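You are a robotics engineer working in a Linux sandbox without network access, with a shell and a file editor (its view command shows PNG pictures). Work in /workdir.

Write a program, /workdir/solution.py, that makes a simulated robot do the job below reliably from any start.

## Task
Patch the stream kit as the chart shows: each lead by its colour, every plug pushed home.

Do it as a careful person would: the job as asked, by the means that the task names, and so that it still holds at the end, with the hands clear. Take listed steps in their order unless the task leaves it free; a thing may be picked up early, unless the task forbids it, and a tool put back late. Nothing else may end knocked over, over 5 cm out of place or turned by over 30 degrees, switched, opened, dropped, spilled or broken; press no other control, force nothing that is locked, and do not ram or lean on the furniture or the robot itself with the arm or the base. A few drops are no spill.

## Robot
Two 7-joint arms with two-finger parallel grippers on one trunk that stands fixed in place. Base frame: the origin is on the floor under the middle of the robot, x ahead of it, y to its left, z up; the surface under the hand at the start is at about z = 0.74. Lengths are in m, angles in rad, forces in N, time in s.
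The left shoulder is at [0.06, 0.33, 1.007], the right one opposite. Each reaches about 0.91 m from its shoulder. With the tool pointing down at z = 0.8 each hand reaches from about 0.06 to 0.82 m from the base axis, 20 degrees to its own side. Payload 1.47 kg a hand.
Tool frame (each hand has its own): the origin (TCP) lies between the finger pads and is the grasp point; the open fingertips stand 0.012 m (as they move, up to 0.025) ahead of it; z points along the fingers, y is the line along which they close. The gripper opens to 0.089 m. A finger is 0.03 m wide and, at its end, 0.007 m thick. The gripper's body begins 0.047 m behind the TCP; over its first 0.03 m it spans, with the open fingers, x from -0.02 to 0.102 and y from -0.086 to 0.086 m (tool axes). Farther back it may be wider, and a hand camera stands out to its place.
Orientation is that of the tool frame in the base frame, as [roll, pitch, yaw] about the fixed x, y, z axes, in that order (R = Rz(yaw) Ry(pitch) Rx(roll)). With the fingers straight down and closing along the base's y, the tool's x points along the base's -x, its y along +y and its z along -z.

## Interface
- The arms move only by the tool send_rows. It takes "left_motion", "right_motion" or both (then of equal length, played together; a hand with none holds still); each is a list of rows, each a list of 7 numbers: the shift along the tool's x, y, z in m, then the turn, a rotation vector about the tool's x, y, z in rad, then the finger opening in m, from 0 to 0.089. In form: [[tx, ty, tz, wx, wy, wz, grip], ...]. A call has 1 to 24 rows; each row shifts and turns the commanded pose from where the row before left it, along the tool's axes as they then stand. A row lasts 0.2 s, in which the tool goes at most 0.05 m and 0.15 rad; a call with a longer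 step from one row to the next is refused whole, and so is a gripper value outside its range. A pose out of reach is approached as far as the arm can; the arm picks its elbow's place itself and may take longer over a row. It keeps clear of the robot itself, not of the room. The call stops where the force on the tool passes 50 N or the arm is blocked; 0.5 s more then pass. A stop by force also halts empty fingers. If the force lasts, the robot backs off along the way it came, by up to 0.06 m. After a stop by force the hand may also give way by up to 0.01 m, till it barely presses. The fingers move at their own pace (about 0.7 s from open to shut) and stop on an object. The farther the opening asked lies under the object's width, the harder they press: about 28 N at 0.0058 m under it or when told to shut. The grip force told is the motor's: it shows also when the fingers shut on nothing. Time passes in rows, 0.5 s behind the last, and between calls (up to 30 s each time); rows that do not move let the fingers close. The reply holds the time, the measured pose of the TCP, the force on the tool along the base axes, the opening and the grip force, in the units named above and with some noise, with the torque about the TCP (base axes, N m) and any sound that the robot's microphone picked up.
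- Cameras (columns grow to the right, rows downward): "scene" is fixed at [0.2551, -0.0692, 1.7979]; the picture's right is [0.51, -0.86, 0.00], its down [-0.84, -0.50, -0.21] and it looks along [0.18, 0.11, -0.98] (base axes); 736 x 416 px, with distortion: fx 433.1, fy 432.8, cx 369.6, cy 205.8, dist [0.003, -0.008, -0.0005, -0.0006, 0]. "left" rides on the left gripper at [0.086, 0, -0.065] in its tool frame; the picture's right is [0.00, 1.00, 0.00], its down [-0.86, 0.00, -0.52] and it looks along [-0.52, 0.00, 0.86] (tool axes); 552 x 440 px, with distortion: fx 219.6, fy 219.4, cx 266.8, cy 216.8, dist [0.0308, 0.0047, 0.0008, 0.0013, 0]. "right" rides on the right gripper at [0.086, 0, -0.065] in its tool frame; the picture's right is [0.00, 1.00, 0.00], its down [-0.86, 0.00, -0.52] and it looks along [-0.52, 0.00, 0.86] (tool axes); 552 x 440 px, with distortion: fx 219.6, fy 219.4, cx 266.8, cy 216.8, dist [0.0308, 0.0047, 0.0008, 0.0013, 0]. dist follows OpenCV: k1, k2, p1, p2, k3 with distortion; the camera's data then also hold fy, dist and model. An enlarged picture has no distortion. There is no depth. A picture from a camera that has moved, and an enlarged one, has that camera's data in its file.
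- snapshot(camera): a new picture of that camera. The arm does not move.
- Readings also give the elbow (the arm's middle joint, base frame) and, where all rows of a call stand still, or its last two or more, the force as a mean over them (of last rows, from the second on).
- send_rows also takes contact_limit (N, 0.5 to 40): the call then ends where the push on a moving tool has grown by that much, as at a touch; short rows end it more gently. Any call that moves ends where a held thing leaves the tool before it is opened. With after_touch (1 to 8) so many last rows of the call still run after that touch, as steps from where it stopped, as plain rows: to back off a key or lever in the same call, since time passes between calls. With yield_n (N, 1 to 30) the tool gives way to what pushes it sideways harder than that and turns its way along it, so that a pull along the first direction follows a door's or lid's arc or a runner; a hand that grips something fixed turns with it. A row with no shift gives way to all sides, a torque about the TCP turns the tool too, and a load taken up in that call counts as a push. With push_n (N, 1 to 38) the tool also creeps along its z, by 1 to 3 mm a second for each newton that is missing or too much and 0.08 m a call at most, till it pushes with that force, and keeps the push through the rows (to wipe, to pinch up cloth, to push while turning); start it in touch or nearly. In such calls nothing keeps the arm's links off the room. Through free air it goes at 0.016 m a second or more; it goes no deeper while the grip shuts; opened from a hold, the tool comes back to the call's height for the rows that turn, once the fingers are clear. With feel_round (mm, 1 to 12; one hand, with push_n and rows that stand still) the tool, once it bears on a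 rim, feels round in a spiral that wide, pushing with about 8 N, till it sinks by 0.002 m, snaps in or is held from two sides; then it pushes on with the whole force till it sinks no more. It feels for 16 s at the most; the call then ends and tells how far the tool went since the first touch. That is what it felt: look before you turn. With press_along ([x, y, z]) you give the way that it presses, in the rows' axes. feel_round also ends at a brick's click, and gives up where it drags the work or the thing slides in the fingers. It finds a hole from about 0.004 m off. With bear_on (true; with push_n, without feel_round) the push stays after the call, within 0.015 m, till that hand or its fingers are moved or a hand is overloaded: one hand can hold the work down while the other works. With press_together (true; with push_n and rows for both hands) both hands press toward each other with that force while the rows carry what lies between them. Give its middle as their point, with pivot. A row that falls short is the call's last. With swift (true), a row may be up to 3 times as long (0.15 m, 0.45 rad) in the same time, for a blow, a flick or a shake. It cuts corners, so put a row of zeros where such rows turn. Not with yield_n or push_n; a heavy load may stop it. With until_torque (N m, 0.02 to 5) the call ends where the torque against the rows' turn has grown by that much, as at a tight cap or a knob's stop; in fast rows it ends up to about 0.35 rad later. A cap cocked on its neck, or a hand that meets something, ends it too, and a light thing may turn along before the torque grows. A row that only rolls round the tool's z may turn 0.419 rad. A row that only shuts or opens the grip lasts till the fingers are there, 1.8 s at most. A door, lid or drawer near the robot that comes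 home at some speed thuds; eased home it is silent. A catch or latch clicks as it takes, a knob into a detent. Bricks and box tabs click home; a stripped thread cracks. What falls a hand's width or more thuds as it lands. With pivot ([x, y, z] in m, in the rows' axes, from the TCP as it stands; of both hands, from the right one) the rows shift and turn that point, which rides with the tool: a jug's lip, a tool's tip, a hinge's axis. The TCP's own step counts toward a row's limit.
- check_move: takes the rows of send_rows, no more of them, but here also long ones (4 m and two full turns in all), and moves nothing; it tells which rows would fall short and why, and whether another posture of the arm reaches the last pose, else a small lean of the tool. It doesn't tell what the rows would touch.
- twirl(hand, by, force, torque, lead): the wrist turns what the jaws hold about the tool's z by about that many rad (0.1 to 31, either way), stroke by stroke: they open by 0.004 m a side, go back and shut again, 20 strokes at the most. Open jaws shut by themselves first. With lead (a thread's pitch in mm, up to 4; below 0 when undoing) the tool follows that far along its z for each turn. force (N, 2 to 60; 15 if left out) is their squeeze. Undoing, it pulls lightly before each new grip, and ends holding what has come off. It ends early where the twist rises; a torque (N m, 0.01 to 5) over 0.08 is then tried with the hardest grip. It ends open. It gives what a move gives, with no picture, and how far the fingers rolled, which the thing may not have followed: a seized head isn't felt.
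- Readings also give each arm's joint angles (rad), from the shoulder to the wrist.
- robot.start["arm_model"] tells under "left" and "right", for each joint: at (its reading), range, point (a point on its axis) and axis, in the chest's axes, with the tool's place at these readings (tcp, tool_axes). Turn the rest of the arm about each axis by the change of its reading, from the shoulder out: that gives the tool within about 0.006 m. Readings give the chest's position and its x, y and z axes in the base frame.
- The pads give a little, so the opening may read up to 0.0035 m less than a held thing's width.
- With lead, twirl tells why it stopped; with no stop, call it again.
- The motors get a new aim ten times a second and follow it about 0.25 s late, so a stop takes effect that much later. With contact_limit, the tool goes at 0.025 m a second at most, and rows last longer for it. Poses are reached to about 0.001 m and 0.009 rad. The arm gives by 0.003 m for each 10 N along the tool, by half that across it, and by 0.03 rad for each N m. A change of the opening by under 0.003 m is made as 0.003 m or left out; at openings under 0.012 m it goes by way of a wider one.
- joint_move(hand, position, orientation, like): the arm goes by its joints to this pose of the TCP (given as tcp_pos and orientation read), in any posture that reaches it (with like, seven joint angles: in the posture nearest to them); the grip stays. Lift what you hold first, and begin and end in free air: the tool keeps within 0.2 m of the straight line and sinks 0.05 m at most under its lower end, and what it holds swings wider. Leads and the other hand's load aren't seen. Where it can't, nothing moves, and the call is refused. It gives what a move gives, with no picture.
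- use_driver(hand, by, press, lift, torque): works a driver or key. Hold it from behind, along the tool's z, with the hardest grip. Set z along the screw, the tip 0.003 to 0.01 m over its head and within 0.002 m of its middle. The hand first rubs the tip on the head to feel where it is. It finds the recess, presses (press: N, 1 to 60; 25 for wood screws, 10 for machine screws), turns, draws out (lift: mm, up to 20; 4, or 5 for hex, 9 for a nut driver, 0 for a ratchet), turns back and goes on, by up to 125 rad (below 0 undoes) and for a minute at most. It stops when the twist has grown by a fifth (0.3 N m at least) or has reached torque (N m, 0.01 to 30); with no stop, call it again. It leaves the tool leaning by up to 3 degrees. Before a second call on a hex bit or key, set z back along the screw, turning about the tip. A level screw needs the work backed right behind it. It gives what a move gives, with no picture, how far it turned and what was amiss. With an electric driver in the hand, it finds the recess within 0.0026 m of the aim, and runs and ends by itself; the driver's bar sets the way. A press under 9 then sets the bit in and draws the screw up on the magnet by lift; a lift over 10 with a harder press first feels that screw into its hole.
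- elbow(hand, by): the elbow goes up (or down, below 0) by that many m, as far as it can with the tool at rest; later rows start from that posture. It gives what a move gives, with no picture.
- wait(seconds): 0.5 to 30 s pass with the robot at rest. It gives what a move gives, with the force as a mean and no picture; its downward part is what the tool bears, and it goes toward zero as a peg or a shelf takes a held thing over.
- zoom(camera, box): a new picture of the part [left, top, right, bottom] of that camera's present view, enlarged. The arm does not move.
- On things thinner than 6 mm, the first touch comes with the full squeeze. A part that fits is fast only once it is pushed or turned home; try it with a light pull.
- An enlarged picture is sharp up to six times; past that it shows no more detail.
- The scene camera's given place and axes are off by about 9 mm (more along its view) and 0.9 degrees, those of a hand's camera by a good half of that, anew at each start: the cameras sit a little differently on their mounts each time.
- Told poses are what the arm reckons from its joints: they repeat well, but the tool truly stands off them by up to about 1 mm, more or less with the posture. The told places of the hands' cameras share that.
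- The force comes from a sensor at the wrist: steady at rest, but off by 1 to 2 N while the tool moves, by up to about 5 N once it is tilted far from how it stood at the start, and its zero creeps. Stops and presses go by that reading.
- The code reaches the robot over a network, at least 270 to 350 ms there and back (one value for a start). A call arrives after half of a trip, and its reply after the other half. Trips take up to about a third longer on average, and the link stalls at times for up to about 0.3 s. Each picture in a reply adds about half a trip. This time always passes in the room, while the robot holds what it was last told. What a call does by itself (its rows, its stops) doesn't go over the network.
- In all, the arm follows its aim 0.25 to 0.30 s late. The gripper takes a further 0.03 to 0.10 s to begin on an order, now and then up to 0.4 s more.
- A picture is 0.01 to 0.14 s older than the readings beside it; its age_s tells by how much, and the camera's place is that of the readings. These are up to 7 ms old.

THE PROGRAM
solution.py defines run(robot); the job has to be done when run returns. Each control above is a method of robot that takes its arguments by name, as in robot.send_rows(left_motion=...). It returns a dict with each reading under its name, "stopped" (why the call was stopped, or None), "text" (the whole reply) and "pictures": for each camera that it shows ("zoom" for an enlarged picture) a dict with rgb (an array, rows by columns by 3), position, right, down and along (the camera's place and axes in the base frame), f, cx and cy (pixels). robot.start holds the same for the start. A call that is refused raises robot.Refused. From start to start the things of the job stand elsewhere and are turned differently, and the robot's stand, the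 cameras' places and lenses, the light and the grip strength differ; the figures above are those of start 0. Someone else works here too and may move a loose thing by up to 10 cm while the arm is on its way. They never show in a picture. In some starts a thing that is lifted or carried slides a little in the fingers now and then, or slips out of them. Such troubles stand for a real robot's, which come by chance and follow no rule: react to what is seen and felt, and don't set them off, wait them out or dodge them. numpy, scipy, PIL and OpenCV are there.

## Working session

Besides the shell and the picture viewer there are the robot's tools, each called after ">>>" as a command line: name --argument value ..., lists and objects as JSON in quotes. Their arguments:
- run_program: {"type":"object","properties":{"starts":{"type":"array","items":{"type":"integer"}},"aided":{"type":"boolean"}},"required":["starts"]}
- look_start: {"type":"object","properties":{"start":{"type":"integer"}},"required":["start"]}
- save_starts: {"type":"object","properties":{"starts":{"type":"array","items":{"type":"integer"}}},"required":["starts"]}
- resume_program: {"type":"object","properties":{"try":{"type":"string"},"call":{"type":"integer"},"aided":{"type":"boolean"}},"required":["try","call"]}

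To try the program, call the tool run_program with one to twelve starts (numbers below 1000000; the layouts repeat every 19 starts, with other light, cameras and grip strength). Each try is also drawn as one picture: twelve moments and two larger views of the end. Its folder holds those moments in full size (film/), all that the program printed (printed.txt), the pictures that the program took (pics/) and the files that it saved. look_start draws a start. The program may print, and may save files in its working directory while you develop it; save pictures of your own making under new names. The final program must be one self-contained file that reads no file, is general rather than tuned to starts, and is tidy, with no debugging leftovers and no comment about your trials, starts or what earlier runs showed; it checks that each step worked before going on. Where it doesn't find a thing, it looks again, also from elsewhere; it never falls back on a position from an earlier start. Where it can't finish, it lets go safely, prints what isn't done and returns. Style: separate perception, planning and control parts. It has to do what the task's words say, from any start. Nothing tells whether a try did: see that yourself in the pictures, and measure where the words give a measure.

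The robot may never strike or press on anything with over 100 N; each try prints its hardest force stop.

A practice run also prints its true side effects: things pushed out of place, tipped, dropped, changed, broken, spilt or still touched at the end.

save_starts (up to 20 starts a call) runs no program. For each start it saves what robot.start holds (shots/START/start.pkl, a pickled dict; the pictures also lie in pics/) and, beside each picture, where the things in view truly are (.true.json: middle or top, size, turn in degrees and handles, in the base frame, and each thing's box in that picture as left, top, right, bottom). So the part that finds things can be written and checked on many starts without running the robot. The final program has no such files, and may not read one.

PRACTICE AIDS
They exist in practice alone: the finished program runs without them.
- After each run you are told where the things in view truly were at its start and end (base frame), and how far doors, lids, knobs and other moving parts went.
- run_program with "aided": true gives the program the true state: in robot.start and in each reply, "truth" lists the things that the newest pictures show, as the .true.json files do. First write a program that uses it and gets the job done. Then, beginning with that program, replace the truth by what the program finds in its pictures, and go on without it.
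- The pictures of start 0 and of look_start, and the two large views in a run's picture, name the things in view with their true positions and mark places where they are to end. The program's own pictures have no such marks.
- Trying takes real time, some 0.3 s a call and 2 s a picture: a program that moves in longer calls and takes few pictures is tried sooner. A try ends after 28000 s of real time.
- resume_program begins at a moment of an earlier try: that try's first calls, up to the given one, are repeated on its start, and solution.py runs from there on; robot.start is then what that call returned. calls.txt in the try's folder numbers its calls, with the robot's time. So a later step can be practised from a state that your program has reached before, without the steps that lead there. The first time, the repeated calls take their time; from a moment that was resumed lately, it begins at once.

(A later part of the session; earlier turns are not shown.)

```bash
cd /workdir; cat src/3_hold.py src/4_plan.py
```

```text
# ---- The plug in the fingers ----

BLOOM = 1.5 * MM  # a lit plug looks about this much nearer than it is


def held_edges(shape, nose_width):
    """A plug's edges as places (along, across, toward the camera): those that run along it, and those across."""
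    def sides(first, last, n):
        return [np.linspace(np.multiply(first, [1, side, 1]), np.multiply(last, [1, side, 1]), n) for side in (-1, 1)]

    def bar(s, half, out, n):
        return np.linspace((s, -half, out), (s, half, out), n)

    def arc(s, radius, span, n):
        angles = np.linspace(-span, span, n) * DEG
        return np.column_stack([np.full(n, s), radius * np.sin(angles), radius * np.cos(angles)])

    along = sides((-1, 4.11, 0), (-9, 2.99, 0), 7)
    across = [arc(-10, 2.85, 80, 7)]
    if shape.keyed:
        w, t = nose_width / 2, (sum(NOSE) - nose_width) / 2
        along += sides((34, w, t), (40, w, t), 7) + sides((24, 7.3, 6.7), (28, 7.3, 6.7), 4)
        across += [bar(29.6, 4, 6.7, 9), bar(43, w - 2.2, t - 1.8, 9), *sides((0, 4.9, 0), (0, 6, 0), 3)]
    else:
        along += sides((35, 3.175, 0), (56, 3.175, 0), 8) + sides((23, 7.3, 0.4), (29, 7.3, 0.4), 4)
        across += [arc(24, 7.4, 45, 9), arc(30, 7.3, 45, 7), arc(60, 1.9, 40, 9), *sides((0, 4.9, 4), (0, 6, 2), 3)]
    return np.concatenate(along) * MM, np.concatenate(across) * MM


def held_stencil(shape):
    """Places just inside and just outside the outline of a held plug's coloured part, with signed weights."""
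    front = shape.coloured / MM - shape.keyed * 0.4
    boot = [(s, side * (4.23 + 0.14 * s), 0) for s in (-3, -5, -7, -9) for side in (-1, 1)]
    rim = [(front, t, 6.7 if shape.keyed else np.sqrt(7.4 ** 2 - t ** 2)) for t in (-4, -2, 0, 2, 4)]
    flank = [(s, side * 7.3, 6.7 * shape.keyed) for s in (front - 2, front - 5) for side in (-1, 1)]
    outline = np.array(boot + rim + flank)
    outward = np.where(np.isin(outline[:, :1], front), [1, 0, 0], np.sign(outline) * [0, 1, 0])
    weights = np.full(len(outline), 0.5 / len(outline))
    return np.concatenate([outline - outward, outline + outward]) * MM, np.r_[weights, -weights]


def edge_maps(view, blur):
    """How sharp the upright and the level edges of the picture are, each relative to its surroundings."""
    maps = []
    for dx, dy in ((1, 0), (0, 1)):
        smooth = cv2.GaussianBlur(view.rgb.astype(np.float32), (0, 0), sigmaX=blur if dx else 2.5,
                                  sigmaY=blur if dy else 2.5)
        slope = np.linalg.norm(cv2.Sobel(smooth, cv2.CV_32F, dx, dy, ksize=1), axis=2) * blur
        maps.append(slope / (cv2.dilate(slope, np.ones((1 + 16 * dy, 1 + 16 * dx))) + 4))
    return maps


def measure_held(shots, guess):
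    """The held plug in the tool frame, and whether a keyed nose has its wide side across the jaws.

    The shots are (view, hand's pose). They tell little about the plug's distance and slant, so these
    stay as guessed unless the plug has clearly slipped.
    """
    side = np.array([0.0, 1.0, 0.0])
    frame = np.array([guess.axis, side, np.cross(side, guess.axis)])
    spreads = np.array([8 * MM, 1.2 * MM, 6 * MM, 2 * DEG, 25 * DEG])
    maps = {blur: [edge_maps(view, blur) for view, _ in shots] for blur in (2.0, 0.8)}
    stencil, weights = held_stencil(guess.shape)

    def poses(x):
        axes = unit(np.c_[np.cos(x[:, 4]), x[:, 3], np.sin(x[:, 4])] @ frame)
        return guess.at(PINCH) + x[:, :3] @ frame - PINCH * axes, axes

    def merit(x, blur, edges):
        rears, axes = poses(x)
        across = unit(side - axes[:, 1:2] * axes)
        frames = np.stack([axes, across, np.cross(across, axes)], 1)
        total = 0
        for (view, hand), images in zip(shots, maps[blur]):
            for image, places in zip(images, edges):
                total += 0.4 * pick_up(image, view.project(hand.place(rears[:, None] + places @ frames))[0]).mean(1)
            depths = view.depth_in(guess.colour, None, hand.place(rears[:, None] + stencil @ frames))
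            total += 0.2 * np.tanh(depths / (0.3 * MM)) @ weights
        return total / len(shots) - 0.015 * np.square(x / spreads).sum(1)

    def fit(edges, *ranges):
        grid = np.array(list(product(np.arange(-14, 14.1, 0.5) * MM, *ranges)))
        x = grid[merit(grid, 2.0, edges).argmax()]
        steps = np.array([0.4 * MM, 0.2 * MM, 0.8 * MM, 0.5 * DEG, DEG]) * np.where(np.ptp(grid, axis=0) > 0, 1, 0.01)
        for blur in maps:
            x, score = climb(lambda trials: merit(trials, blur, edges), x, blur * steps, 10)
        say('      fit', round(score, 2), (x / [MM, MM, MM, DEG, DEG]).round(1))  #D
        return x, score

    options = []
    for nose_width in NOSE if guess.shape.keyed else NOSE[:1]:
        edges = held_edges(guess.shape, nose_width)
        x, score = fit(edges, np.arange(-2, 2.1, 0.5) * MM, [0], np.arange(-4, 4.1, 2) * DEG, [0])
        slip, slip_score = fit(edges, x[1] + np.array([-0.5, 0, 0.5]) * MM, np.arange(-6, 10.1, 2) * MM,
                               [0, x[3]], np.arange(-45, 30.1, 2.5) * DEG)
        slip[2] -= BLOOM
        if slip_score > score + 0.08 and (abs(slip[2]) > 4 * MM or abs(slip[4]) > 9 * DEG):
            x, score = slip, slip_score - 0.08
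        rears, axes = poses(x[None])
        options.append((Plug(guess.colour, rears[0], axes[0], score), nose_width == max(NOSE)))
    return max(options, key=lambda option: option[0].score)


# ======================================================================================
# Planning
# ======================================================================================

RELEASE_OPENING = 20 * MM
CAP_OPENING = 24 * MM
APPROACH = 0.16 * UP
BEFORE_SOCKET = np.array([-0.025, 0, 0.03])
AWKWARD = 3.0  # the cost of a plan above which laying the plug elsewhere is considered


class Chain:
    """An arm's kinematics, for many postures at once."""

    def __init__(self, model, chest):
        self.at = np.array(model["at"])
        self.low, self.high = np.array(model["range"]).T
        self.low[5] = 0.31  # the arm keeps its wrist bent where it can
        points = chest.place(np.array([*model["point"], model["tcp"]]))
        self.shoulder, self.links = points[0], np.diff(points, axis=0)
        self.axes = unit(np.array(model["axis"]) @ chest.R.T)
        self.tool = chest.R @ np.array(model["tool_axes"]).T
        self.skews = np.array([np.cross(np.eye(3), axis) for axis in self.axes])

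    def forward(self, q):
        """Tool places, tool axes, joint places and joint axes."""
        angles = (q - self.at)[..., None, None]
        turns = np.eye(3) + np.sin(angles) * self.skews + (1 - np.cos(angles)) * (self.skews @ self.skews)
        p, R = np.tile(self.shoulder, (len(q), 1)), np.tile(np.eye(3), (len(q), 1, 1))
        joints, axes = [], []
        for i, link in enumerate(self.links):
            joints.append(p)
            axes.append(R @ self.axes[i])
            R = R @ turns[:, i]
            p = p + R @ link
        return p, R @ self.tool, np.stack(joints, 1), np.stack(axes, 1)

    def solve(self, pose, q, rounds, unbend=0.0):
        """Postures for the pose, grown from q, and their room to the joint limits (below 0: none)."""
        low = self.low - unbend * np.eye(7)[5]
        for i in range(rounds):
            p, R, joints, axes = self.forward(q)
            error = np.c_[pose.p - p, 0.15 * np.cross(R, pose.R, axis=-2).sum(-1)]
            jacobian = np.concatenate([np.cross(axes, p[:, None] - joints), 0.3 * axes], 2)
            inverse = jacobian @ np.linalg.inv(jacobian.transpose(0, 2, 1) @ jacobian + 1e-4 * np.eye(6))
            ease = np.maximum(0, self.low + 0.5 - q) - np.maximum(0, q - self.high + 0.5)
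            ease = (ease - 0.06 * q * [1, 0, 1, 0, 1, 0, 0]) * (i < rounds - 3)
            step = ease + np.einsum("nij,nj->ni", inverse, error - np.einsum("nij,ni->nj", jacobian, ease))
            q = np.clip(q + step / np.maximum(1, np.abs(step).max(1, keepdims=True) / 0.35), low, self.high)
        p, R, joints, _ = self.forward(q)
        reached = np.linalg.norm(pose.p - p, axis=1) + 0.1 * np.linalg.norm(pose.R - R, axis=(1, 2)) < 3 * MM
        elbow_up = joints[:, 3, 2] > self.shoulder[2] + 0.03
        return q, np.where(reached & elbow_up, np.minimum(q - low, self.high - q).min(1), -1)

    def postures(self, pose, near):
        """Distinct postures for the pose; roomy ones and those like the near one come first."""
        bearing = azimuth_of(pose.p - self.shoulder) * self.axes[0, 2]
        seeds = [(bearing + swing, 0, -swing, 2.1, roll, 1.3, twist)
                 for swing, roll, twist in product((-0.8, 0.8), (-0.9, 0.9), (-2.4, -0.8, 0.8, 2.4))]
        q, room = self.solve(pose, np.array([near, *seeds]), 36)
        cost = strain(room) + 0.12 * np.abs(q - near).sum(1)
        kept = []
        for i in np.argsort(cost):
            if room[i] > 0.02 and all(np.abs(q[i] - other).max() > 0.5 for other in kept):
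                kept.append(q[i])
        return np.array(kept).reshape(-1, 7)

    def follow(self, poses, q):
        """The least room to the joint limits along the poses, for each starting posture."""
        least = np.full(len(q), np.inf)
        for pose in poses:
            q, room = self.solve(pose, q, 9, unbend=0.3)
            least = np.minimum(least, room)
        return least


def strain(room):
    """The cost of coming this near to a joint limit."""
    return np.where(room > 0.02, 12 * np.maximum(0, 0.35 - room) ** 2, np.inf)


class Bench:
    """What stands firm: table, devices, chart and the plugs in their sockets."""

    def __init__(self, kit, filled):
        self.kit, self.filled = kit, set(filled)
        posts = [(-8, 8, SOCKET_Y[name] - 8, SOCKET_Y[name] + 8, 0, 42) for name in filled]
        self.solids = np.array(KIT_SOLIDS + posts) * MM
        chart_x = CHART_FOOT + CHART_LEAN * (CHART_TOP + DEVICE_HEIGHT)
        lines = [np.linspace((chart_x, -0.4, CHART_TOP), (chart_x, 0.8, CHART_TOP), 80)]
        for corners in box_corners(self.solids).reshape(-1, 8, 3):
            for a, b in ((0, 1), (2, 3), (4, 5), (6, 7), (1, 3), (3, 7), (7, 5), (5, 1)):
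                count = 2 + int(np.linalg.norm(corners[a] - corners[b]) / (5 * MM))
                lines.append(np.linspace(corners[a], corners[b], count))
        self.edges = kit.place(np.concatenate(lines))

    def distance(self, points):
        """How far the points are from the devices, the seated plugs and the chart."""
        local = self.kit.local(points)
        before_chart = CHART_FOOT + CHART_LEAN * (local[:, 2] + DEVICE_HEIGHT) - local[:, 0]
        return np.minimum(box_distance(local, self.solids), np.maximum(before_chart, local[:, 2] - CHART_TOP))

    def anchor_of(self, colour):
        """Where this lead's cord is fixed, if one of its plugs is in."""
        return next((self.kit.socket(name) + 0.04 * UP for name in PATCH_CHART[colour] if name in self.filled), None)

    def floor_under(self, point):
        """The height of the table or of the device that carries something at this point."""
        local = self.kit.local(point)
        over_device = box_distance(local[None] * [1, 1, 0] - MM * UP, np.array(KIT_SOLIDS) * MM)[0] < 8 * MM
        return self.kit.p[2] if over_device and local[2] > -2 * MM else self.kit.table

    def clearance(self, pose, opening):
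        """How far the hand keeps from everything firm; the fingertips may come down to the table."""
        boxes = hand_boxes(opening)
        corners = box_corners(boxes)
        corners = pose.place(np.stack([corners, corners * [1, -1, 1]], 1).reshape(-1, 3))
        gaps = [self.distance(corners).min(), corners[32:, 2].min() - self.kit.table]
        near = self.edges[np.linalg.norm(self.edges - pose.place(-0.12 * UP), axis=1) < 0.2]
        return min(gaps + [hand_distance(pose, boxes, near).min(initial=1.0)])

    def way_up(self, pose, opening, height):
        """Poses that lift the hand by this much, first drawing it off what it may be touching."""
        if self.clearance(pose, opening) > 4 * MM:
            return [pose.shifted(height * UP)]
        steps = [pose.shifted(3 * MM * (level(azimuth) + UP)) for azimuth in np.arange(0, 360, 45) * DEG]
        aside = max(steps, key=lambda step: self.clearance(step, opening))
        return [aside, aside.shifted(height * UP)]


def fingertip_height(pose):
    return pose.place(FINGER_HEEL * [[1, 1, 1], [-1, 1, 1]])[:, 2].min()


def hand_distance(pose, boxes, points):
    local = pose.local(points)
    local[:, 1] = np.abs(local[:, 1])
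    return box_distance(local, boxes)


def tightness(gap, wanted):
    """A cost that grows as a gap falls below the wanted one, and forbids a collision."""
    return np.inf if gap < 1 * MM else 1.5 * max(0, 1 - gap / wanted) ** 2


def viewpoint(target, back, side, distance, heading, mount):
    """The hand's pose that looks at the target from this far, above the fingers in the picture.

    The camera stands off the vertical by the angle back along the heading and by side to its left.
    """
    offset = unit(UP + np.tan(back) * level(heading) + np.tan(side) * level(heading + 90 * DEG))
    R = tool_axes(heading, back - 11 * DEG)
    return Pose(target + distance * offset - R @ mount.p, R)


class Clutter:
    """The loose plugs and cords around a plug, leaving out the stretch of its own cord that is given."""

    def __init__(self, survey, target, own_cord=()):
        balls = [(plug.at(s), GRIP_RADIUS if s < GRIP_LENGTH - 4 * MM else 4 * MM)
                 for plug in survey.plugs if plug is not target for s in np.arange(4 * MM, plug.shape.length, 4 * MM)]
        self.balls = np.array([ball for ball, _ in balls]).reshape(-1, 3)
        self.radii = np.array([radius for _, radius in balls])
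        own = survey.cords[target.colour]
        for point in own_cord:
            own = own[np.linalg.norm((own - point) * [1, 1, 0.5], axis=1) > 7 * MM]
        self.foreign = np.concatenate([cord for colour, cord in survey.cords.items() if colour != target.colour])
        self.cords = np.concatenate([own, self.foreign])

    def cords_near(self, point, reach):
        return self.cords[np.linalg.norm(self.cords - point, axis=1) < reach]

    def plug_gap(self, pose, boxes):
        return (hand_distance(pose, boxes, self.balls) - self.radii).min(initial=1.0)

    def cord_count(self, pose, boxes, cords):
        return np.sum(np.clip((CORD_RADIUS + 0.7 * MM - hand_distance(pose, boxes, cords)) / (2 * MM), 0, 1))

    def finger_cost(self, entry, opening, shut, width):
        """For what the fingers land on, and what they sweep up as they close."""
        fingers, closed = hand_boxes(opening)[:2], hand_boxes(width + 3 * MM)[:1]
        way, cords = [entry.shifted(lift * MM * UP) for lift in (0, 6, 14, 25)], self.cords_near(shut.p, 0.06)
        gap = min(self.plug_gap(pose, fingers) for pose in way)
        landed = max(self.cord_count(pose, fingers, cords) for pose in way)
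        swept = self.cord_count(shut, closed, cords)
< truncated lines 289-313 >
...try: Pose = None
    opening: float = None
    cost: float = 0.0

    @property
    def held(self):
        """The plug in the tool frame, once the fingers have centred it."""
        return self.plug.seen_from(self.shut).centred()

    @property
    def spot(self):
        return self.shut.place(FINGER_HEEL * [0, 0, 1])

    def following(self, plug):
        """The same grasp on the plug where it lies now."""
        swing = turn((azimuth_of(plug.axis) - azimuth_of(self.plug.axis)) * UP)
        old, new = self.plug.at(PINCH), plug.at(PINCH) * [1, 1, 0] + self.plug.at(PINCH) * UP
        entry, shut = (Pose(new + swing @ (pose.p - old), swing @ pose.R) for pose in (self.entry, self.shut))
        return replace(self, plug=plug, entry=entry, shut=shut)


def with_entry(grasp, bench, clutter, extra):
    """The grasp with the cheapest opening and sideways offset for the fingers to come down; None if there is none."""
    if bench.clearance(grasp.shut, grasp.width) < 1 * MM:
        return None
    best = replace(grasp, cost=np.inf)
    for play, offset, cost in [(18, 0, 0), (18, 4, 0.15), (18, -4, 0.15), (12, 0, 0.15), (12, 3, 0.4), (12, -3, 0.4),
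                               (12, 4.3, 0.6), (12, -4.3, 0.6), (7, 0, 0.6), (6, 1.5, 0.9), (6, -1.5, 0.9)]:
        entry, opening = grasp.shut.shifted(offset * MM * grasp.shut.R[:, 1]), grasp.width + play * MM + extra
        cost += grasp.cost
        if cost < best.cost:
            cost += tightness(bench.clearance(entry, opening), 6 * MM)
        if cost < best.cost:
            cost += clutter.finger_cost(entry, opening, grasp.shut, grasp.width)
        if cost < best.cost:
            best = replace(grasp, entry=entry, opening=opening, cost=cost)
    if np.isfinite(best.cost):
        best = replace(best, cost=best.cost + clutter.body_cost(best.entry, best.opening))
    return best if np.isfinite(best.cost) else None


def slanted_grasps(plug, clutter, bench):
    """Grasps from behind, with the hand slanting down, from which the plug can go into a socket."""
    rise = np.arcsin(plug.axis[2])
    depths = {5.8 * MM: 0, 2 * MM: 0.4} if plug.shape.keyed else {5.8 * MM: 0}
    for slant, skew, depth in product(np.array([30, 37, 44, 52, 62]) * DEG, np.array([0, -15, 15]) * DEG, depths):
        angle = slant + rise
        if not 22 * DEG < angle < 47 * DEG:
            continue
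        R = tool_axes(azimuth_of(plug.axis) + skew, slant - 90 * DEG)
        toe = np.interp(angle, [30 * DEG, 45 * DEG], [24.5 * MM, 26 * MM])
        heel = plug.at(toe - 30 * MM * np.sin(angle)) - depth * unit(UP - plug.axis[2] * plug.axis)
        heel[2] = max(heel[2], bench.floor_under(heel) + 1.7 * MM)
        cost = 3 * abs(angle - 32 * DEG) + 3 * abs(skew) + depths[depth]
        yield with_entry(Grasp(plug, Pose(heel - R @ FINGER_HEEL, R), cost=cost), bench, clutter, abs(skew) * 20 * MM)


def pinches(plug, survey, bench):
    """Grasps from above that serve to lay a plug somewhere else: by its grip, by its bare end or by its cord."""
    step = 8 * MM
    cord = survey.cord_behind(plug, step)
    clutter = Clutter(survey, plug, cord)

    def pinch(lying, point, heading, lean, cost, width, slack=0.0, depth=9 * MM, extra=0.0):
        R = tool_axes(azimuth_of(lying.axis) + heading, lean)
        pose = Pose(point - R @ (FINGER_HEEL * [-0.6 * np.sign(lean), 0, 1]), R)
        height = max(point[2] - depth, bench.floor_under(point) + 1.1 * MM)
        grasp = Grasp(lying, pose.shifted((height - fingertip_height(pose)) * UP), width, slack, cost=cost)
        return with_entry(grasp, bench, clutter, extra)

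    for about, (depth, cost) in product((0, np.pi), ((9 * MM, 0), (2.2 * MM, 0.3))):
        for s, lean in [(13, 0), (13, -0.45), (13, 0.45), (3, 0), (24, 0), (-6, 0), (35, 0)]:
            yield pinch(plug, plug.at(s * MM), about, lean, cost + 0.3 * abs(lean) + 0.025 * abs(s - 13),
                        2 * GRIP_RADIUS, depth=depth)
        yield pinch(plug, plug.at(GRIP_LENGTH + 17.5 * MM), about, 0, cost + 0.9, plug.shape.end_width, depth=depth)
    for i, about, lean, skew in product((2, 3, 4, 6, 8, 11, 15, 20), (0, np.pi), (0, -0.45, 0.45), (0, -0.4, 0.4)):
        if i + 1 < len(cord):
            course = level(azimuth_of(cord[i - 1] - cord[i + 1]))
            straight = Plug(plug.colour, cord[i] + (i * step + BOOT_LENGTH) * course, course)
            yield pinch(straight, cord[i], about + skew, lean, 0.9 + 9 * i * step + abs(skew) + 0.8 * abs(lean),
                        2 * CORD_RADIUS, i * step, extra=2 * MM + abs(skew) * 20 * MM)


def free_places(plug, survey, bench, name):
    """Places (with their costs) where the plug would lie free and handy, within reach of its other end."""
    kit, anchor = survey.kit, bench.anchor_of(plug.colour)
    clutter = Clutter(survey, plug, survey.cord_behind(plug, 8 * MM))
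    places = []
    for x, dy, azimuth in product(np.arange(-0.09, -0.205, -0.016), np.arange(-0.12, 0.13, 0.03), (75, 100, 125)):
        place = lying_at(plug.colour, kit, x, kit.local(plug.middle)[1] + dy, azimuth * DEG)
        if anchor is not None and np.linalg.norm(place.rear - anchor) > 0.7 * CORD_LENGTH:
            continue
        crowding = [np.clip(1 - place.distance(points, -0.03, 0.06).min(initial=1.0) / room, 0, 1)
                    for points, room in ((clutter.balls, 0.04), (clutter.cords, 0.03))]
        unseen = np.mean([not view.shows(place.middle, 20) for view in survey.views])
        places.append((4 * crowding[0] + 2 * crowding[1] + unseen + 2 * np.linalg.norm(place.middle - plug.middle)
                       + 0.5 * np.linalg.norm(place.axis - plug.axis) + abs(place.middle[1] - kit.socket(name)[1])
                       + 12 * max(0, x + 0.11) + 3 * (np.linalg.norm(place.middle - plug.middle) < 0.03), place))
    places = [(cost + min([4] + [grasp.cost for grasp in slanted_grasps(place, clutter, bench) if grasp]), place)
              for cost, place in sorted(places, key=lambda option: option[0])[:14]]
    return sorted(places, key=lambda option: option[0])


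def lying_at(colour, kit, x, y, azimuth):
    """A plug on the table, by the place of its middle and its azimuth in the kit's frame."""
    middle, axis = kit.place(np.array([x, y, GRIP_RADIUS - DEVICE_HEIGHT])), level(azimuth + kit.yaw)
    return Plug(colour, middle - axis * shape_of(colour).coloured / 2, axis)


def laying_way(start, grasp, place, bench):
    """Poses that lay the grasped plug at the place; one that hangs by its cord is drawn out backward."""
    down = grasp.following(place).shut
    above_plug = 0 if grasp.slack else fingertip_height(grasp.shut) - grasp.plug.middle[2] + GRIP_RADIUS
    down = down.shifted((bench.kit.table + max(above_plug + 0.5 * MM, 1.5 * MM) - fingertip_height(down)) * UP)
    lift = min(0.06 + 0.8 * grasp.slack, 0.16)
    return [*bench.way_up(start, grasp.width, lift), down.shifted(lift * (UP + 0.6 * place.axis * (grasp.slack > 0))), down]


def upright(held, heading, tip):
    """The hand's pose in which the held plug points straight down with its tip at this place."""
    R = tool_axes(heading, np.arctan2(held.axis[0], held.axis[2]))
    R = turn(np.cross(R @ held.axis, -UP)) @ R
    return Pose(tip - R @ held.tip, R)


def home_depth(shape):
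    return shape.length - GRIP_LENGTH


def backed_off(pose):
    """Where the opened fingers have left an upright plug."""
    return pose.shifted(28 * MM * level(azimuth_of(pose.R[:, 0])) + 22 * MM * UP)


def along(way, step, angle):
    return [pose for a, b in zip(way, way[1:]) for pose in a.way_to(b, step, angle)]


def carry_way(start, held, heading, name, bench):
    """Poses that bring the held plug from the start to just before and above its socket, or None.

    The plug crosses high over the other cords, and so that its own cord stays slack and trails in front of the row.
    The hand leans toward the robot only when it has arrived.
    """
    kit, socket, anchor = bench.kit, bench.kit.socket(name), bench.anchor_of(held.colour)
    x, y, _ = kit.local(start.place(held.middle)) - kit.local(socket)
    if y > 0.04:
        stops = [(-0.02, y, 0.1), (-0.02, 0, 0.1)]
    elif anchor is not None and socket[1] - anchor[1] > CORD_LENGTH / 2:
        stops = [(min(x, -0.07), min(y, -0.06), 0.085), (-0.07, -0.06, 0.085)]
    else:
        stops = [(min(x, -0.08), y, 0.1), (-0.08, 0, 0.1)]
    risen = start.shifted(max(0, socket[2] + 0.09 - fingertip_height(start)) * UP)
    sideways = min(heading, 120 * DEG)
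    way = [risen] + [upright(held, sideways, socket + kit.R @ stop) for stop in stops]
    if heading > sideways:
        way += [upright(held, each, socket + kit.R @ BEFORE_SOCKET + 0.05 * UP) for each in (sideways, heading)]
    way.append(upright(held, heading, socket + kit.R @ BEFORE_SOCKET))
    gaps = [min(bench.clearance(pose, 2 * GRIP_RADIUS), bench.distance(pose.place(held.tip)[None])[0])
            for pose in along(way, 0.04, 0.25)]
    return way if min(gaps) > 8 * MM else None


def routes(start, held, name, bench, wide=False):
    """The headings in which the hand can bring the held plug home and let go, with their costs and ways.

    A keyed plug has its wide side along the row; wide tells whether that side lies across the jaws.
    """
    if held.shape.keyed:
        headings = {180: 0} if wide else {90: 0, 270: 2}
    else:
        headings = {95: 0, 112: 0.1, 135: 0.3, 155: 0.6, 180: 0.9, 210: 1.2, 245: 1.5}
    tip, found = bench.kit.socket(name) - home_depth(held.shape) * UP, []
    for heading, cost in headings.items():
        heading = heading * DEG + bench.kit.yaw
        home = upright(held, heading, tip + 3 * MM * UP)
        gap = min(bench.clearance(pose, RELEASE_OPENING) for pose in (home, backed_off(home), home.shifted(0.04 * UP)))
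        way = carry_way(start, held, heading, name, bench) if gap > 1 * MM else None
        if way is not None:
            found.append((cost + tightness(gap, 9 * MM), heading, [start, *way, home]))
    return sorted(found, key=lambda route: route[0])


def rocking_turns(angle):
    """Small turns that lean an upright plug over by this angle, once round, and back."""
    tilts = np.array([0 * UP, 0 * UP] + [angle * level(a) for a in np.linspace(0, 2 * np.pi, 13)] + [0 * UP, 0 * UP])
    return np.diff((tilts[:-1] + tilts[1:]) / 2, axis=0)


def cap_poses(plug, bench):
    """Poses, the roomiest first, in which the nearly closed fingertips stand on the rear of an upright plug."""
    options = []
    for heading in np.array([95, 135, 180, 225, 265]) * DEG:
        R = tool_axes(heading + bench.kit.yaw, 14 * DEG)
        pose = Pose(plug.rear - R @ (FINGER_HEEL * [0.2, 0, 1]), R)
        beside, home = pose.shifted(-10 * MM * UP), pose.shifted((bench.kit.p[2] + GRIP_LENGTH - plug.rear[2]) * UP)
        gap = min(bench.clearance(passed, CAP_OPENING) for passed in (backed_off(beside), beside, home))
        options.append((tightness(gap, 12 * MM) + 0.1 * heading, pose))
    return [pose for cost, pose in sorted(options, key=lambda option: option[0]) if np.isfinite(cost)]


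def first_end(plugs, marked):
    """Of a lead's two loose plugs, the one to begin with, or None.

    That is the one with the other on its left: stood upright, it lets the lead's bend fall to the front.
    Once the two have been parted, it is the one at the marked place.
    """
    if len(plugs) < 2 or min(plug.score for plug in plugs) < 0.6:
        return None
    a, b = plugs
    known = [plug for plug in plugs if marked is not None and np.linalg.norm(plug.middle - marked) < 25 * MM]
    if len(known) == 1:
        return known[0]
    return a if np.cross(a.axis + b.axis, b.middle - a.middle)[2] > 0 else b


@dataclass(frozen=True)
class Plan:
    """Which arm takes which plug, how, in what posture and along what way; place is where it lays it, if at all."""
    side: str
    plug: Plug
    grasp: Grasp
    posture: np.ndarray
    way: list
    place: Plug
    cost: float


class Planner:
    """Plans to take a plug straight to its socket or, where that is too awkward, to lay it free first."""

    def __init__(self, survey, bench, name, chains, postures):
        self.survey, self.bench, self.name = survey, bench, name
        self.chains, self.postures = chains, postures

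    def plans(self, plugs, first, wide, tried):
        """The cheapest first. A doubtful plug costs more, and so do a wrong first end and a grasp that was tried."""
        def rated(plug, grasps):
            extra = 6 * max(0, 0.8 - plug.score) + 4 * (first not in (None, plug))
            return [replace(grasp, cost=grasp.cost + extra + 2 * sum(np.linalg.norm(grasp.spot - spot) < 12 * MM
                                                                     for spot in tried))
                    for grasp in grasps if grasp is not None]

        plans = []
        for plug in plugs:
            grasps = rated(plug, slanted_grasps(plug, Clutter(self.survey, plug), self.bench))
            plans += self._followed_up(plug, grasps, lambda grasp: self._to_socket(grasp, wide))
        if min([plan.cost for plan in plans] + [np.inf]) > AWKWARD:
            for plug in plugs:
                places = free_places(plug, self.survey, self.bench, self.name)
                grasps = rated(plug, pinches(plug, self.survey, self.bench))
                plans += self._followed_up(plug, grasps, lambda grasp: self._to_table(grasp, places))
        return sorted(plans, key=lambda plan: plan.cost)

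    def _to_socket(self, grasp, wide):
        return [(cost, way, None) for cost, _, way in routes(grasp.shut, grasp.held, self.name, self.bench, wide)[:4]]

    def _to_table(self, grasp, places):
        options = ((2 + 0.5 * cost, laying_way(grasp.shut, grasp, place, self.bench), place) for cost, place in places)
        return list(islice((option for option in options if all(
            self.bench.clearance(pose, grasp.width + 8 * MM) > 2 * MM for pose in along(option[1][-3:], 0.03, 0.3))), 2))

    def _followed_up(self, plug, grasps, sequels):
        """Plans that follow a grasp up with one of its sequels (cost, way, place)."""
        plans = []
        for grasp in sorted(grasps, key=lambda grasp: grasp.cost)[:16]:
            if plans and grasp.cost > min(plan.cost for plan in plans) + 0.3:
                break
            options = sequels(grasp)
            for side, chain in self.chains.items() if options else ():
                q = chain.postures(grasp.entry.shifted(APPROACH), self.postures[side])
                for cost, way, place in options if len(q) else ():
                    costs = grasp.cost + cost + strain(chain.follow([grasp.shut, *along(way, 0.1, 0.45)], q))
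                    costs += 0.8 * np.abs(grasp.shut.p[1] + way[-1].p[1] - 2 * chain.shoulder[1])
                    plans += [Plan(side, plug, grasp, q[i], way, place, costs[i])
                              for i in np.argsort(costs)[:2] if np.isfinite(costs[i])]
        return plans
```

```bash
cd /workdir; sed -n 178,212p src/4_plan.py; sed -n 1,330p src/5_ctrl.py
```

```text
    def finger_cost(self, entry, opening, shut, width):
        """For what the fingers land on, and what they sweep up as they close."""
        fingers, closed = hand_boxes(opening)[:2], hand_boxes(width + 3 * MM)[:1]
        way, cords = [entry.shifted(lift * MM * UP) for lift in (0, 6, 14, 25)], self.cords_near(shut.p, 0.06)
        gap = min(self.plug_gap(pose, fingers) for pose in way)
        landed = max(self.cord_count(pose, fingers, cords) for pose in way)
        swept = self.cord_count(shut, closed, cords)
        return (2 * tightness(min(gap, self.plug_gap(shut, closed) + 3 * MM) + 2 * MM, 6 * MM)
                + 3 * np.tanh(landed / 4) + 1.5 * np.tanh(swept / 4))

    def body_cost(self, pose, opening):
        """For the cords that the rest of the hand presses down on its way, or that could hook round a finger."""
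        body, cords = hand_boxes(opening)[2:], self.cords_near(pose.p, 0.25)
        if self.plug_gap(pose, body) < 0:
            return np.inf
        way = [pose.shifted(lift * MM * UP) for lift in (0, 15, 35, 60)]
        throat = np.array([(-13, 13, 0, opening / MM / 2 + 4, -50, 2)]) * MM
        return (sum(0.4 * np.tanh(self.cord_count(passed, body, cords) / 8) for passed in way)
                + 5 * np.tanh(max(self.cord_count(passed, throat, self.foreign) for passed in way) / 15))


@dataclass(frozen=True)
class Grasp:
    """The open fingers come down at entry, and close on something this wide while the hand moves over to shut.

    Where they close on the cord, slack is the cord's length from there to the plug, which is taken as straight.
    """
    plug: Plug
    shut: Pose
    width: float = 2 * GRIP_RADIUS
    slack: float = 0.0
    entry: Pose = None
    opening: float = None
    cost: float = 0.0
# ======================================================================================
# Control
# ======================================================================================

PICTURE = np.array([552, 440])
FINGER_ROW = 243  # the fingers reach up to this row of a hand camera's picture
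TRAVEL_OPENING = 30 * MM
CLEAR_HEIGHT = 0.95
PROBES = [(swing * DEG, aside * MM) for swing, aside in
          ((0, 0), (3, 0), (-3, 0), (6, 0), (-6, 0), (0, 1.6), (0, -1.6), (9, 0), (-9, 0))]


class Setback(Exception):
    """A step did not work out; the job goes on from a fresh look."""


class Caught(Exception):
    """A hand cannot be moved away without force."""


class Arm:
    """One arm with its gripper and camera."""

    def __init__(self, robot, side, readings):
        self.robot, self.side, self.readings = robot, side, readings
        start = robot.start
        self.chain = Chain(start["arm_model"][side], Pose(np.array(start["chest position"]),
                                                          np.array(start["chest axes"]).T))
        picture = start["pictures"][side]
        camera = camera_pose(picture)
        self.mount = Pose(self.pose.local(camera.p), self.pose.R.T @ camera.R)
        self.f, self.centre = picture["f"], np.array([picture["cx"], picture["cy"]])
        self.correction = np.zeros(6)
        self.opening = TRAVEL_OPENING
        self.snapped = False
        self.kit = None

    def _read(self, name):
        return np.array(self.readings[f"{self.side}_{name}"])

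    @property
    def pose(self):
        return Pose(self._read("tcp_pos"), Rotation.from_euler("xyz", self._read("orientation")).as_matrix())

    @property
    def joints(self):
        return self._read("joint angles")

    @property
    def force(self):
        return self._read("ft_force")

    @property
    def width(self):
        return float(self._read("width"))

    @property
    def holds_plug(self):
        return self.width > 2 * GRIP_RADIUS - 4 * MM

    def check_hold(self):
        if not self.holds_plug:
            raise Setback("the plug slipped out of the fingers")

    def _note(self, reply):
        self.readings.update(reply)
        self.snapped |= "snap" in reply["text"]
        return not reply["stopped"]

    def _rows(self, poses, step, angle):
        rows, last = [], self.pose
        for goal in poses:
            for pose in last.way_to(goal, step, angle):
                rows.append([*last.local(pose.p).tolist(), *turn_between(last.R, pose.R).tolist(), self.opening])
                last = pose
        return rows

    def move(self, *poses, opening=None, limit=None, step=0.035):
        """Go through the poses in straight lines. False if the move was stopped."""
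        if opening is not None:
            self.opening = float(opening)
        rows = self._rows(poses, step, 0.12) + [[0.0] * 6 + [self.opening]]
        options = {"contact_limit": limit} if limit else {}
        return all(self._note(self.robot.send_rows(**{f"{self.side}_motion": rows[i:i + 24]}, **options))
                   for i in range(0, len(rows), 24))

    def draw(self, *poses, limit):
        """Go through the poses gently. A load that comes off also stops a move, so each leg gets a second try."""
        return all(self.move(pose, limit=limit) or self.move(pose, limit=limit) for pose in poses)

    def shift(self, by, **options):
        return self.move(self.pose.shifted(by), **options)

    def grip(self, opening):
        self.opening = float(opening)
        self._note(self.robot.send_rows(**{f"{self.side}_motion": [[0.0] * 6 + [self.opening]] * 2}))

    def press(self, force, rest, turns=((0, 0, 0),) * 6, **options):
        """Push straight down with this force, easing off what pushes sideways, and rock by these turns."""
        R = self.pose.R
        rows = [[0.0] * 3 + (np.array(by, float) @ R).tolist() + [self.opening] for by in turns]
        rows[0][:3] = (0.35 * MM * (self.force - rest) * [1, 1, 0] @ R).tolist()
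        return self._note(self.robot.send_rows(**{f"{self.side}_motion": rows}, push_n=force,
                                               press_along=(-UP @ R).tolist(), **options))

    def reaches(self, *poses):
        try:
            reply = self.robot.check_move(**{f"{self.side}_motion": self._rows(poses, 0.3, 0.9)})
        except self.robot.Refused:
            return False
        return "fall short" not in reply["text"]

    def swing_to(self, pose, posture):
        """Go by the joints. False if the robot finds no way."""
        try:
            return self._note(self.robot.joint_move(
                hand=self.side, position=pose.p.tolist(), like=posture.tolist(),
                orientation=Rotation.from_matrix(pose.R).as_euler("xyz").tolist()))
        except self.robot.Refused:
            return False

    def look(self, target=None, width=305, above_fingers=True):
        """A picture that is this many of the camera's pixels wide, as nearly centred on the target as can be."""
        size = PICTURE * width / PICTURE[0]
        centre = PICTURE / 2
        if target is not None:
            local = corrected(self.mount, self.correction).local(self.pose.local(target))
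            centre = self.centre + self.f * local[:2] / max(local[2], 0.01)
        limit = np.maximum([PICTURE[0], FINGER_ROW if above_fingers else PICTURE[1]], size)
        corner = np.clip(centre - size / 2, 0, limit - size)
        box = [int(v) for v in (*corner, *(corner + size))]
        picture = self.robot.zoom(camera=self.side, box=box)["pictures"]["zoom"]
        view = View(picture, self.correction)
        view.n = picture['n']  #D
        return view


class Patcher:
    """The job, step by step."""

    def __init__(self, robot):
        readings = dict(robot.start)
        self.arms = {side: Arm(robot, side, readings) for side in ("right", "left")}
        self.colour_for = {name: colour for colour, names in PATCH_CHART.items() for name in names}
        self.order = sorted(self.colour_for, key=SOCKET_Y.get)
        self.filled = {}  # the plug that stands in each socket, as last seen
        self.snapped = set()
        self.home = set()
        self.first_ends = {}
        self.noses = {}  # for a keyed socket, whether its plug last lay with its wide side level
        self.last_seen = {}
        self.tried = []
        self.active = None
        self.collisions = 0

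    # ---- Getting about ----

    def bench(self, arm):
        return Bench(arm.kit, self.filled)

    def park(self, arm):
        outward = np.sign(arm.chain.shoulder[1])
        self.travel(arm, Pose(np.array([0.32, 0.56 * outward, 1.08]), tool_axes(90 * DEG, 0)))

    def use(self, side):
        """The arm of this side, with the other one out of its way."""
        if self.active not in (None, side):
            self.park(self.arms[self.active])
        self.active = side
        return self.arms[side]

    def swing_is_clear(self, arm, posture):
        if arm.kit is None:
            return np.abs(posture - arm.joints).max() < 1.0
        p, R, _, _ = arm.chain.forward(np.linspace(arm.joints, posture, 12))
        bench = self.bench(arm)
        return (p[:, 2].min() > min(p[0, 2], p[-1, 2]) - 0.02
                and all(bench.clearance(Pose(*pose), arm.opening) > 15 * MM for pose in zip(p[1:-1], R[1:-1])))

    def rise(self, arm):
        """Lift the empty hand clear of the cords. Where one is hooked on it, give way and twist it off."""
        for twist in (0.9, -1.8, 1.8, -0.9, 0):
            free, height = arm.force, CLEAR_HEIGHT - arm.pose.p[2]
            if height < 0.02 or arm.draw(*self.bench(arm).way_up(arm.pose, arm.opening, height), limit=5):
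                return
            pull = unit(arm.force - free - 0.5 * UP)
            say('   HOOKED', arm.force - free)  #D
            note('hooked', view=arm.look(None, 552, above_fingers=False))  #D
            for pose in (Pose(arm.pose.p + share * pull, turn(twist * UP) @ arm.pose.R) for share in (0.06, 0.03, 0)):
                if self.bench(arm).clearance(pose, 60 * MM) > 5 * MM and fingertip_height(pose) > arm.kit.table + 0.02:
                    arm.move(pose, opening=60 * MM, limit=8)
                    break
        raise Caught(f"a cord is caught on the {arm.side} hand")

    def swing(self, arm, pose, posture):
        """Go by the joints; a hand that is held back on the way returns, and is not sent again."""
        before, joints = arm.pose, arm.joints
        if arm.swing_to(pose, posture):
            return True
        if np.abs(arm.joints - joints).max() > 0.01:
            arm.swing_to(before, joints)
            self.collisions += 1
            if self.collisions > 2:
                raise Caught(f"the {arm.side} arm is held back again and again")
        return False

    def travel(self, arm, pose, posture=None):
        """Bring the empty hand through free air to the pose."""
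        def aloft(low):
            return Pose(np.array([min(low.p[0], 0.38), low.p[1], max(low.p[2], 1.04)]), low.R)

        for goal in [posture] if posture is not None else arm.chain.postures(pose, arm.joints)[:3]:
            if not self.swing_is_clear(arm, goal):
                say('   detour')  #D
                arm.move(aloft(arm.pose))
                self.swing(arm, aloft(pose), goal)
            if self.swing(arm, pose, goal):
                return True
        return False

    def look_from(self, arm, target, back, side, distance, heading=90, width=305):
        """Go to a viewpoint (angles in degrees) and take a picture of the target; None if out of reach."""
        for further in (0, 0.04, 0.08, 0.14):
            pose = viewpoint(target, back * DEG, side * DEG, distance + further, heading * DEG, arm.mount)
            if arm.kit is None or self.bench(arm).clearance(pose, arm.opening) > 0.025:
                return arm.look(target, width) if self.travel(arm, pose) else None
        return None

    # ---- Finding the kit ----

    def find_kit(self, arm):
        """A first, rough place of the kit: by the blue encoder, confirmed by the sockets beside it."""
        top = TABLE_HEIGHT + DEVICE_HEIGHT
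        for x, y in ((0.52, -0.18), (0.52, -0.36), (0.52, 0.02), (0.42, -0.18), (0.62, -0.18), (0.52, 0.2)):
            view = self.look_from(arm, np.array([x, y, top]), 0, 14, 0.37)
            for guess in encoder_guesses(view, top) if view else ():
                close = self.look_from(arm, guess + [0, 0.04, 0], 0, 22, 0.28, width=190)
                spot = close and find_socket(close, "ENCODER IN", guess, 30 * MM)
                if spot is not None:
                    kit = Kit(spot, np.eye(3))
                    if find_socket(close, "SWITCHER VIEW", kit.socket("SWITCHER VIEW"), 14 * MM) is not None:
                        return kit
        raise Setback("the kit was not found")

    def calibrate(self, arm, kit, names):
        """Fix the camera's mounting and the kit's place together, from sockets seen from several sides."""
        arm.kit, sightings = kit, []
        shots = [(0, 20, 0.27, 90), (35, 12, 0.23, 90), (-25, 12, 0.25, 90), (15, 15, 0.22, 130), (-10, 12, 0.24, 35),
                 (10, 10, 0.22, 90), (0, 25, 0.30, 110), (30, 10, 0.22, 95), (-15, 20, 0.26, 100)]
        for i, shot in enumerate(shots):
            view = self.look_from(arm, arm.kit.socket(names[i % len(names)]), *shot, width=170)
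            for name in SOCKET_Y if view else ():
                spot = find_socket(view, name, arm.kit.socket(name), (18 if i < 3 else 12) * MM)
                if spot is not None:
                    sightings.append((view, name, spot))
        if len({id(view) for view, _, _ in sightings}) < 4:
            raise Setback(f"the {arm.side} camera saw too few sockets")
        arm.kit, arm.correction = adjust(sightings, kit)
        say('CAL', arm.side, arm.kit.p, arm.kit.yaw, arm.correction / MM, len(sightings))  #D
        note('cal', side=arm.side, kit=arm.kit, correction=arm.correction, sightings=sightings, start=kit)  #D

    def prepare(self):
        right, left = self.arms["right"], self.arms["left"]
        for arm in (left, right):
            arm.grip(TRAVEL_OPENING)
        self.park(left)
        kit = self.find_kit(self.use("right"))
        self.calibrate(right, kit, ["SWITCHER PGM", "ENCODER NET", "SWITCHER AUX", "SWITCHER VIEW", "SWITCHER PGM",
                                    "SCREEN IN"])
        self.calibrate(self.use("left"), right.kit, ["SWITCHER IN 3", "SWITCHER IN 2", "SWITCHER IN 1",
                                                     "SWITCHER IN 3", "SWITCHER IN 2", "STAGE CAM OUT"])

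    # ---- Finding a plug ----

    def looker(self, place):
        """The arm that looks at this place; the one at work keeps on while it can."""
        return self.use("left" if place[1] > {"right": 0.17, "left": -0.12}[self.active] else "right")

    def survey(self, place):
        arm = self.looker(place)
        place = np.array([place[0], place[1], arm.kit.table + 0.01])
        views = (self.look_from(arm, place, back, side, 0.33, width=270)
                 for back, side in ((14, -8), (0, 22), (-20, -8), (-2, -28), (-4, 8), (26, 8)))
        survey = Survey(list(islice(filter(None, views), 3)), arm.kit, self.filled)
        for plug, name in product(list(survey.plugs), self.order):
            if self.colour_for[name] == plug.colour and plug.stands_at(arm.kit.socket(name)):
                self.filled[name] = plug
                survey.plugs.remove(plug)
        for colour in {plug.colour for plug in survey.plugs}:
            self.last_seen[colour] = [np.mean([plug.middle for plug in survey.plugs if plug.colour == colour], 0)]
        say('SURVEY', place, [(p.colour, p.middle.round(3).tolist(), round(azimuth_of(p.axis) / DEG), round(np.arcsin(p.axis[2]) / DEG), round(float(p.score), 2)) for p in survey.plugs])  #D
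        note('survey', survey=survey, kit=arm.kit, place=place, filled=set(self.filled), side=arm.side)  #D
        return survey

    def likely_places(self, colour):
        """Where single pictures along the table hint at a plug of this colour, and after that all along it."""
        kit = self.arms["right"].kit
        middle = np.mean([kit.socket(name) for name in PATCH_CHART[colour]], 0) + [-0.13, 0.08, -DEVICE_HEIGHT]
        stations = [middle + [0, dy, 0] for dy in (0, 0.24, -0.24, 0.48, -0.48) if abs(middle[1] + dy) < 0.7]
        remembered = self.last_seen.get(colour, [])
        for i, station in enumerate(remembered + stations):
            arm = self.looker(station)
            view = self.look_from(arm, station, 0, 0, 0.36)
            spots = thick_spots(view, colour, arm.kit, self.filled) if view else []
            note('spots', view=view, colour=colour, spots=spots, kit=arm.kit)  #D
            for spot in spots:
                yield np.mean([other for other in spots if np.linalg.norm(other - spot) < 0.1], 0)
            if i < len(remembered):
                yield station
        yield from stations

    def search(self, colour):
        """Surveys that show a loose plug of this colour, with those plugs."""
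        visited = []
        for place in self.likely_places(colour):
            if all(np.linalg.norm(place - other) > 0.06 for other in visited):
                visited.append(place)
                survey = self.survey(place - [0, 0.025, 0])
                plugs = [plug for plug in survey.plugs if plug.colour == colour]
                if plugs:
                    yield survey, plugs

    # ---- Taking a plug and laying it down ----

    def descend(self, arm, grasp):
        """From above: see that the plug still lies there, bring the fingers down and close them on it."""
        arm.move(grasp.entry.shifted(35 * MM * UP), opening=grasp.opening, limit=8)
        if not grasp.slack:
            view = arm.look(grasp.plug.middle, 170, above_fingers=False)
            plug = fit_plug([view], arm.kit, grasp.plug, 4 * MM, 0.01 * MM, 0.12)
```

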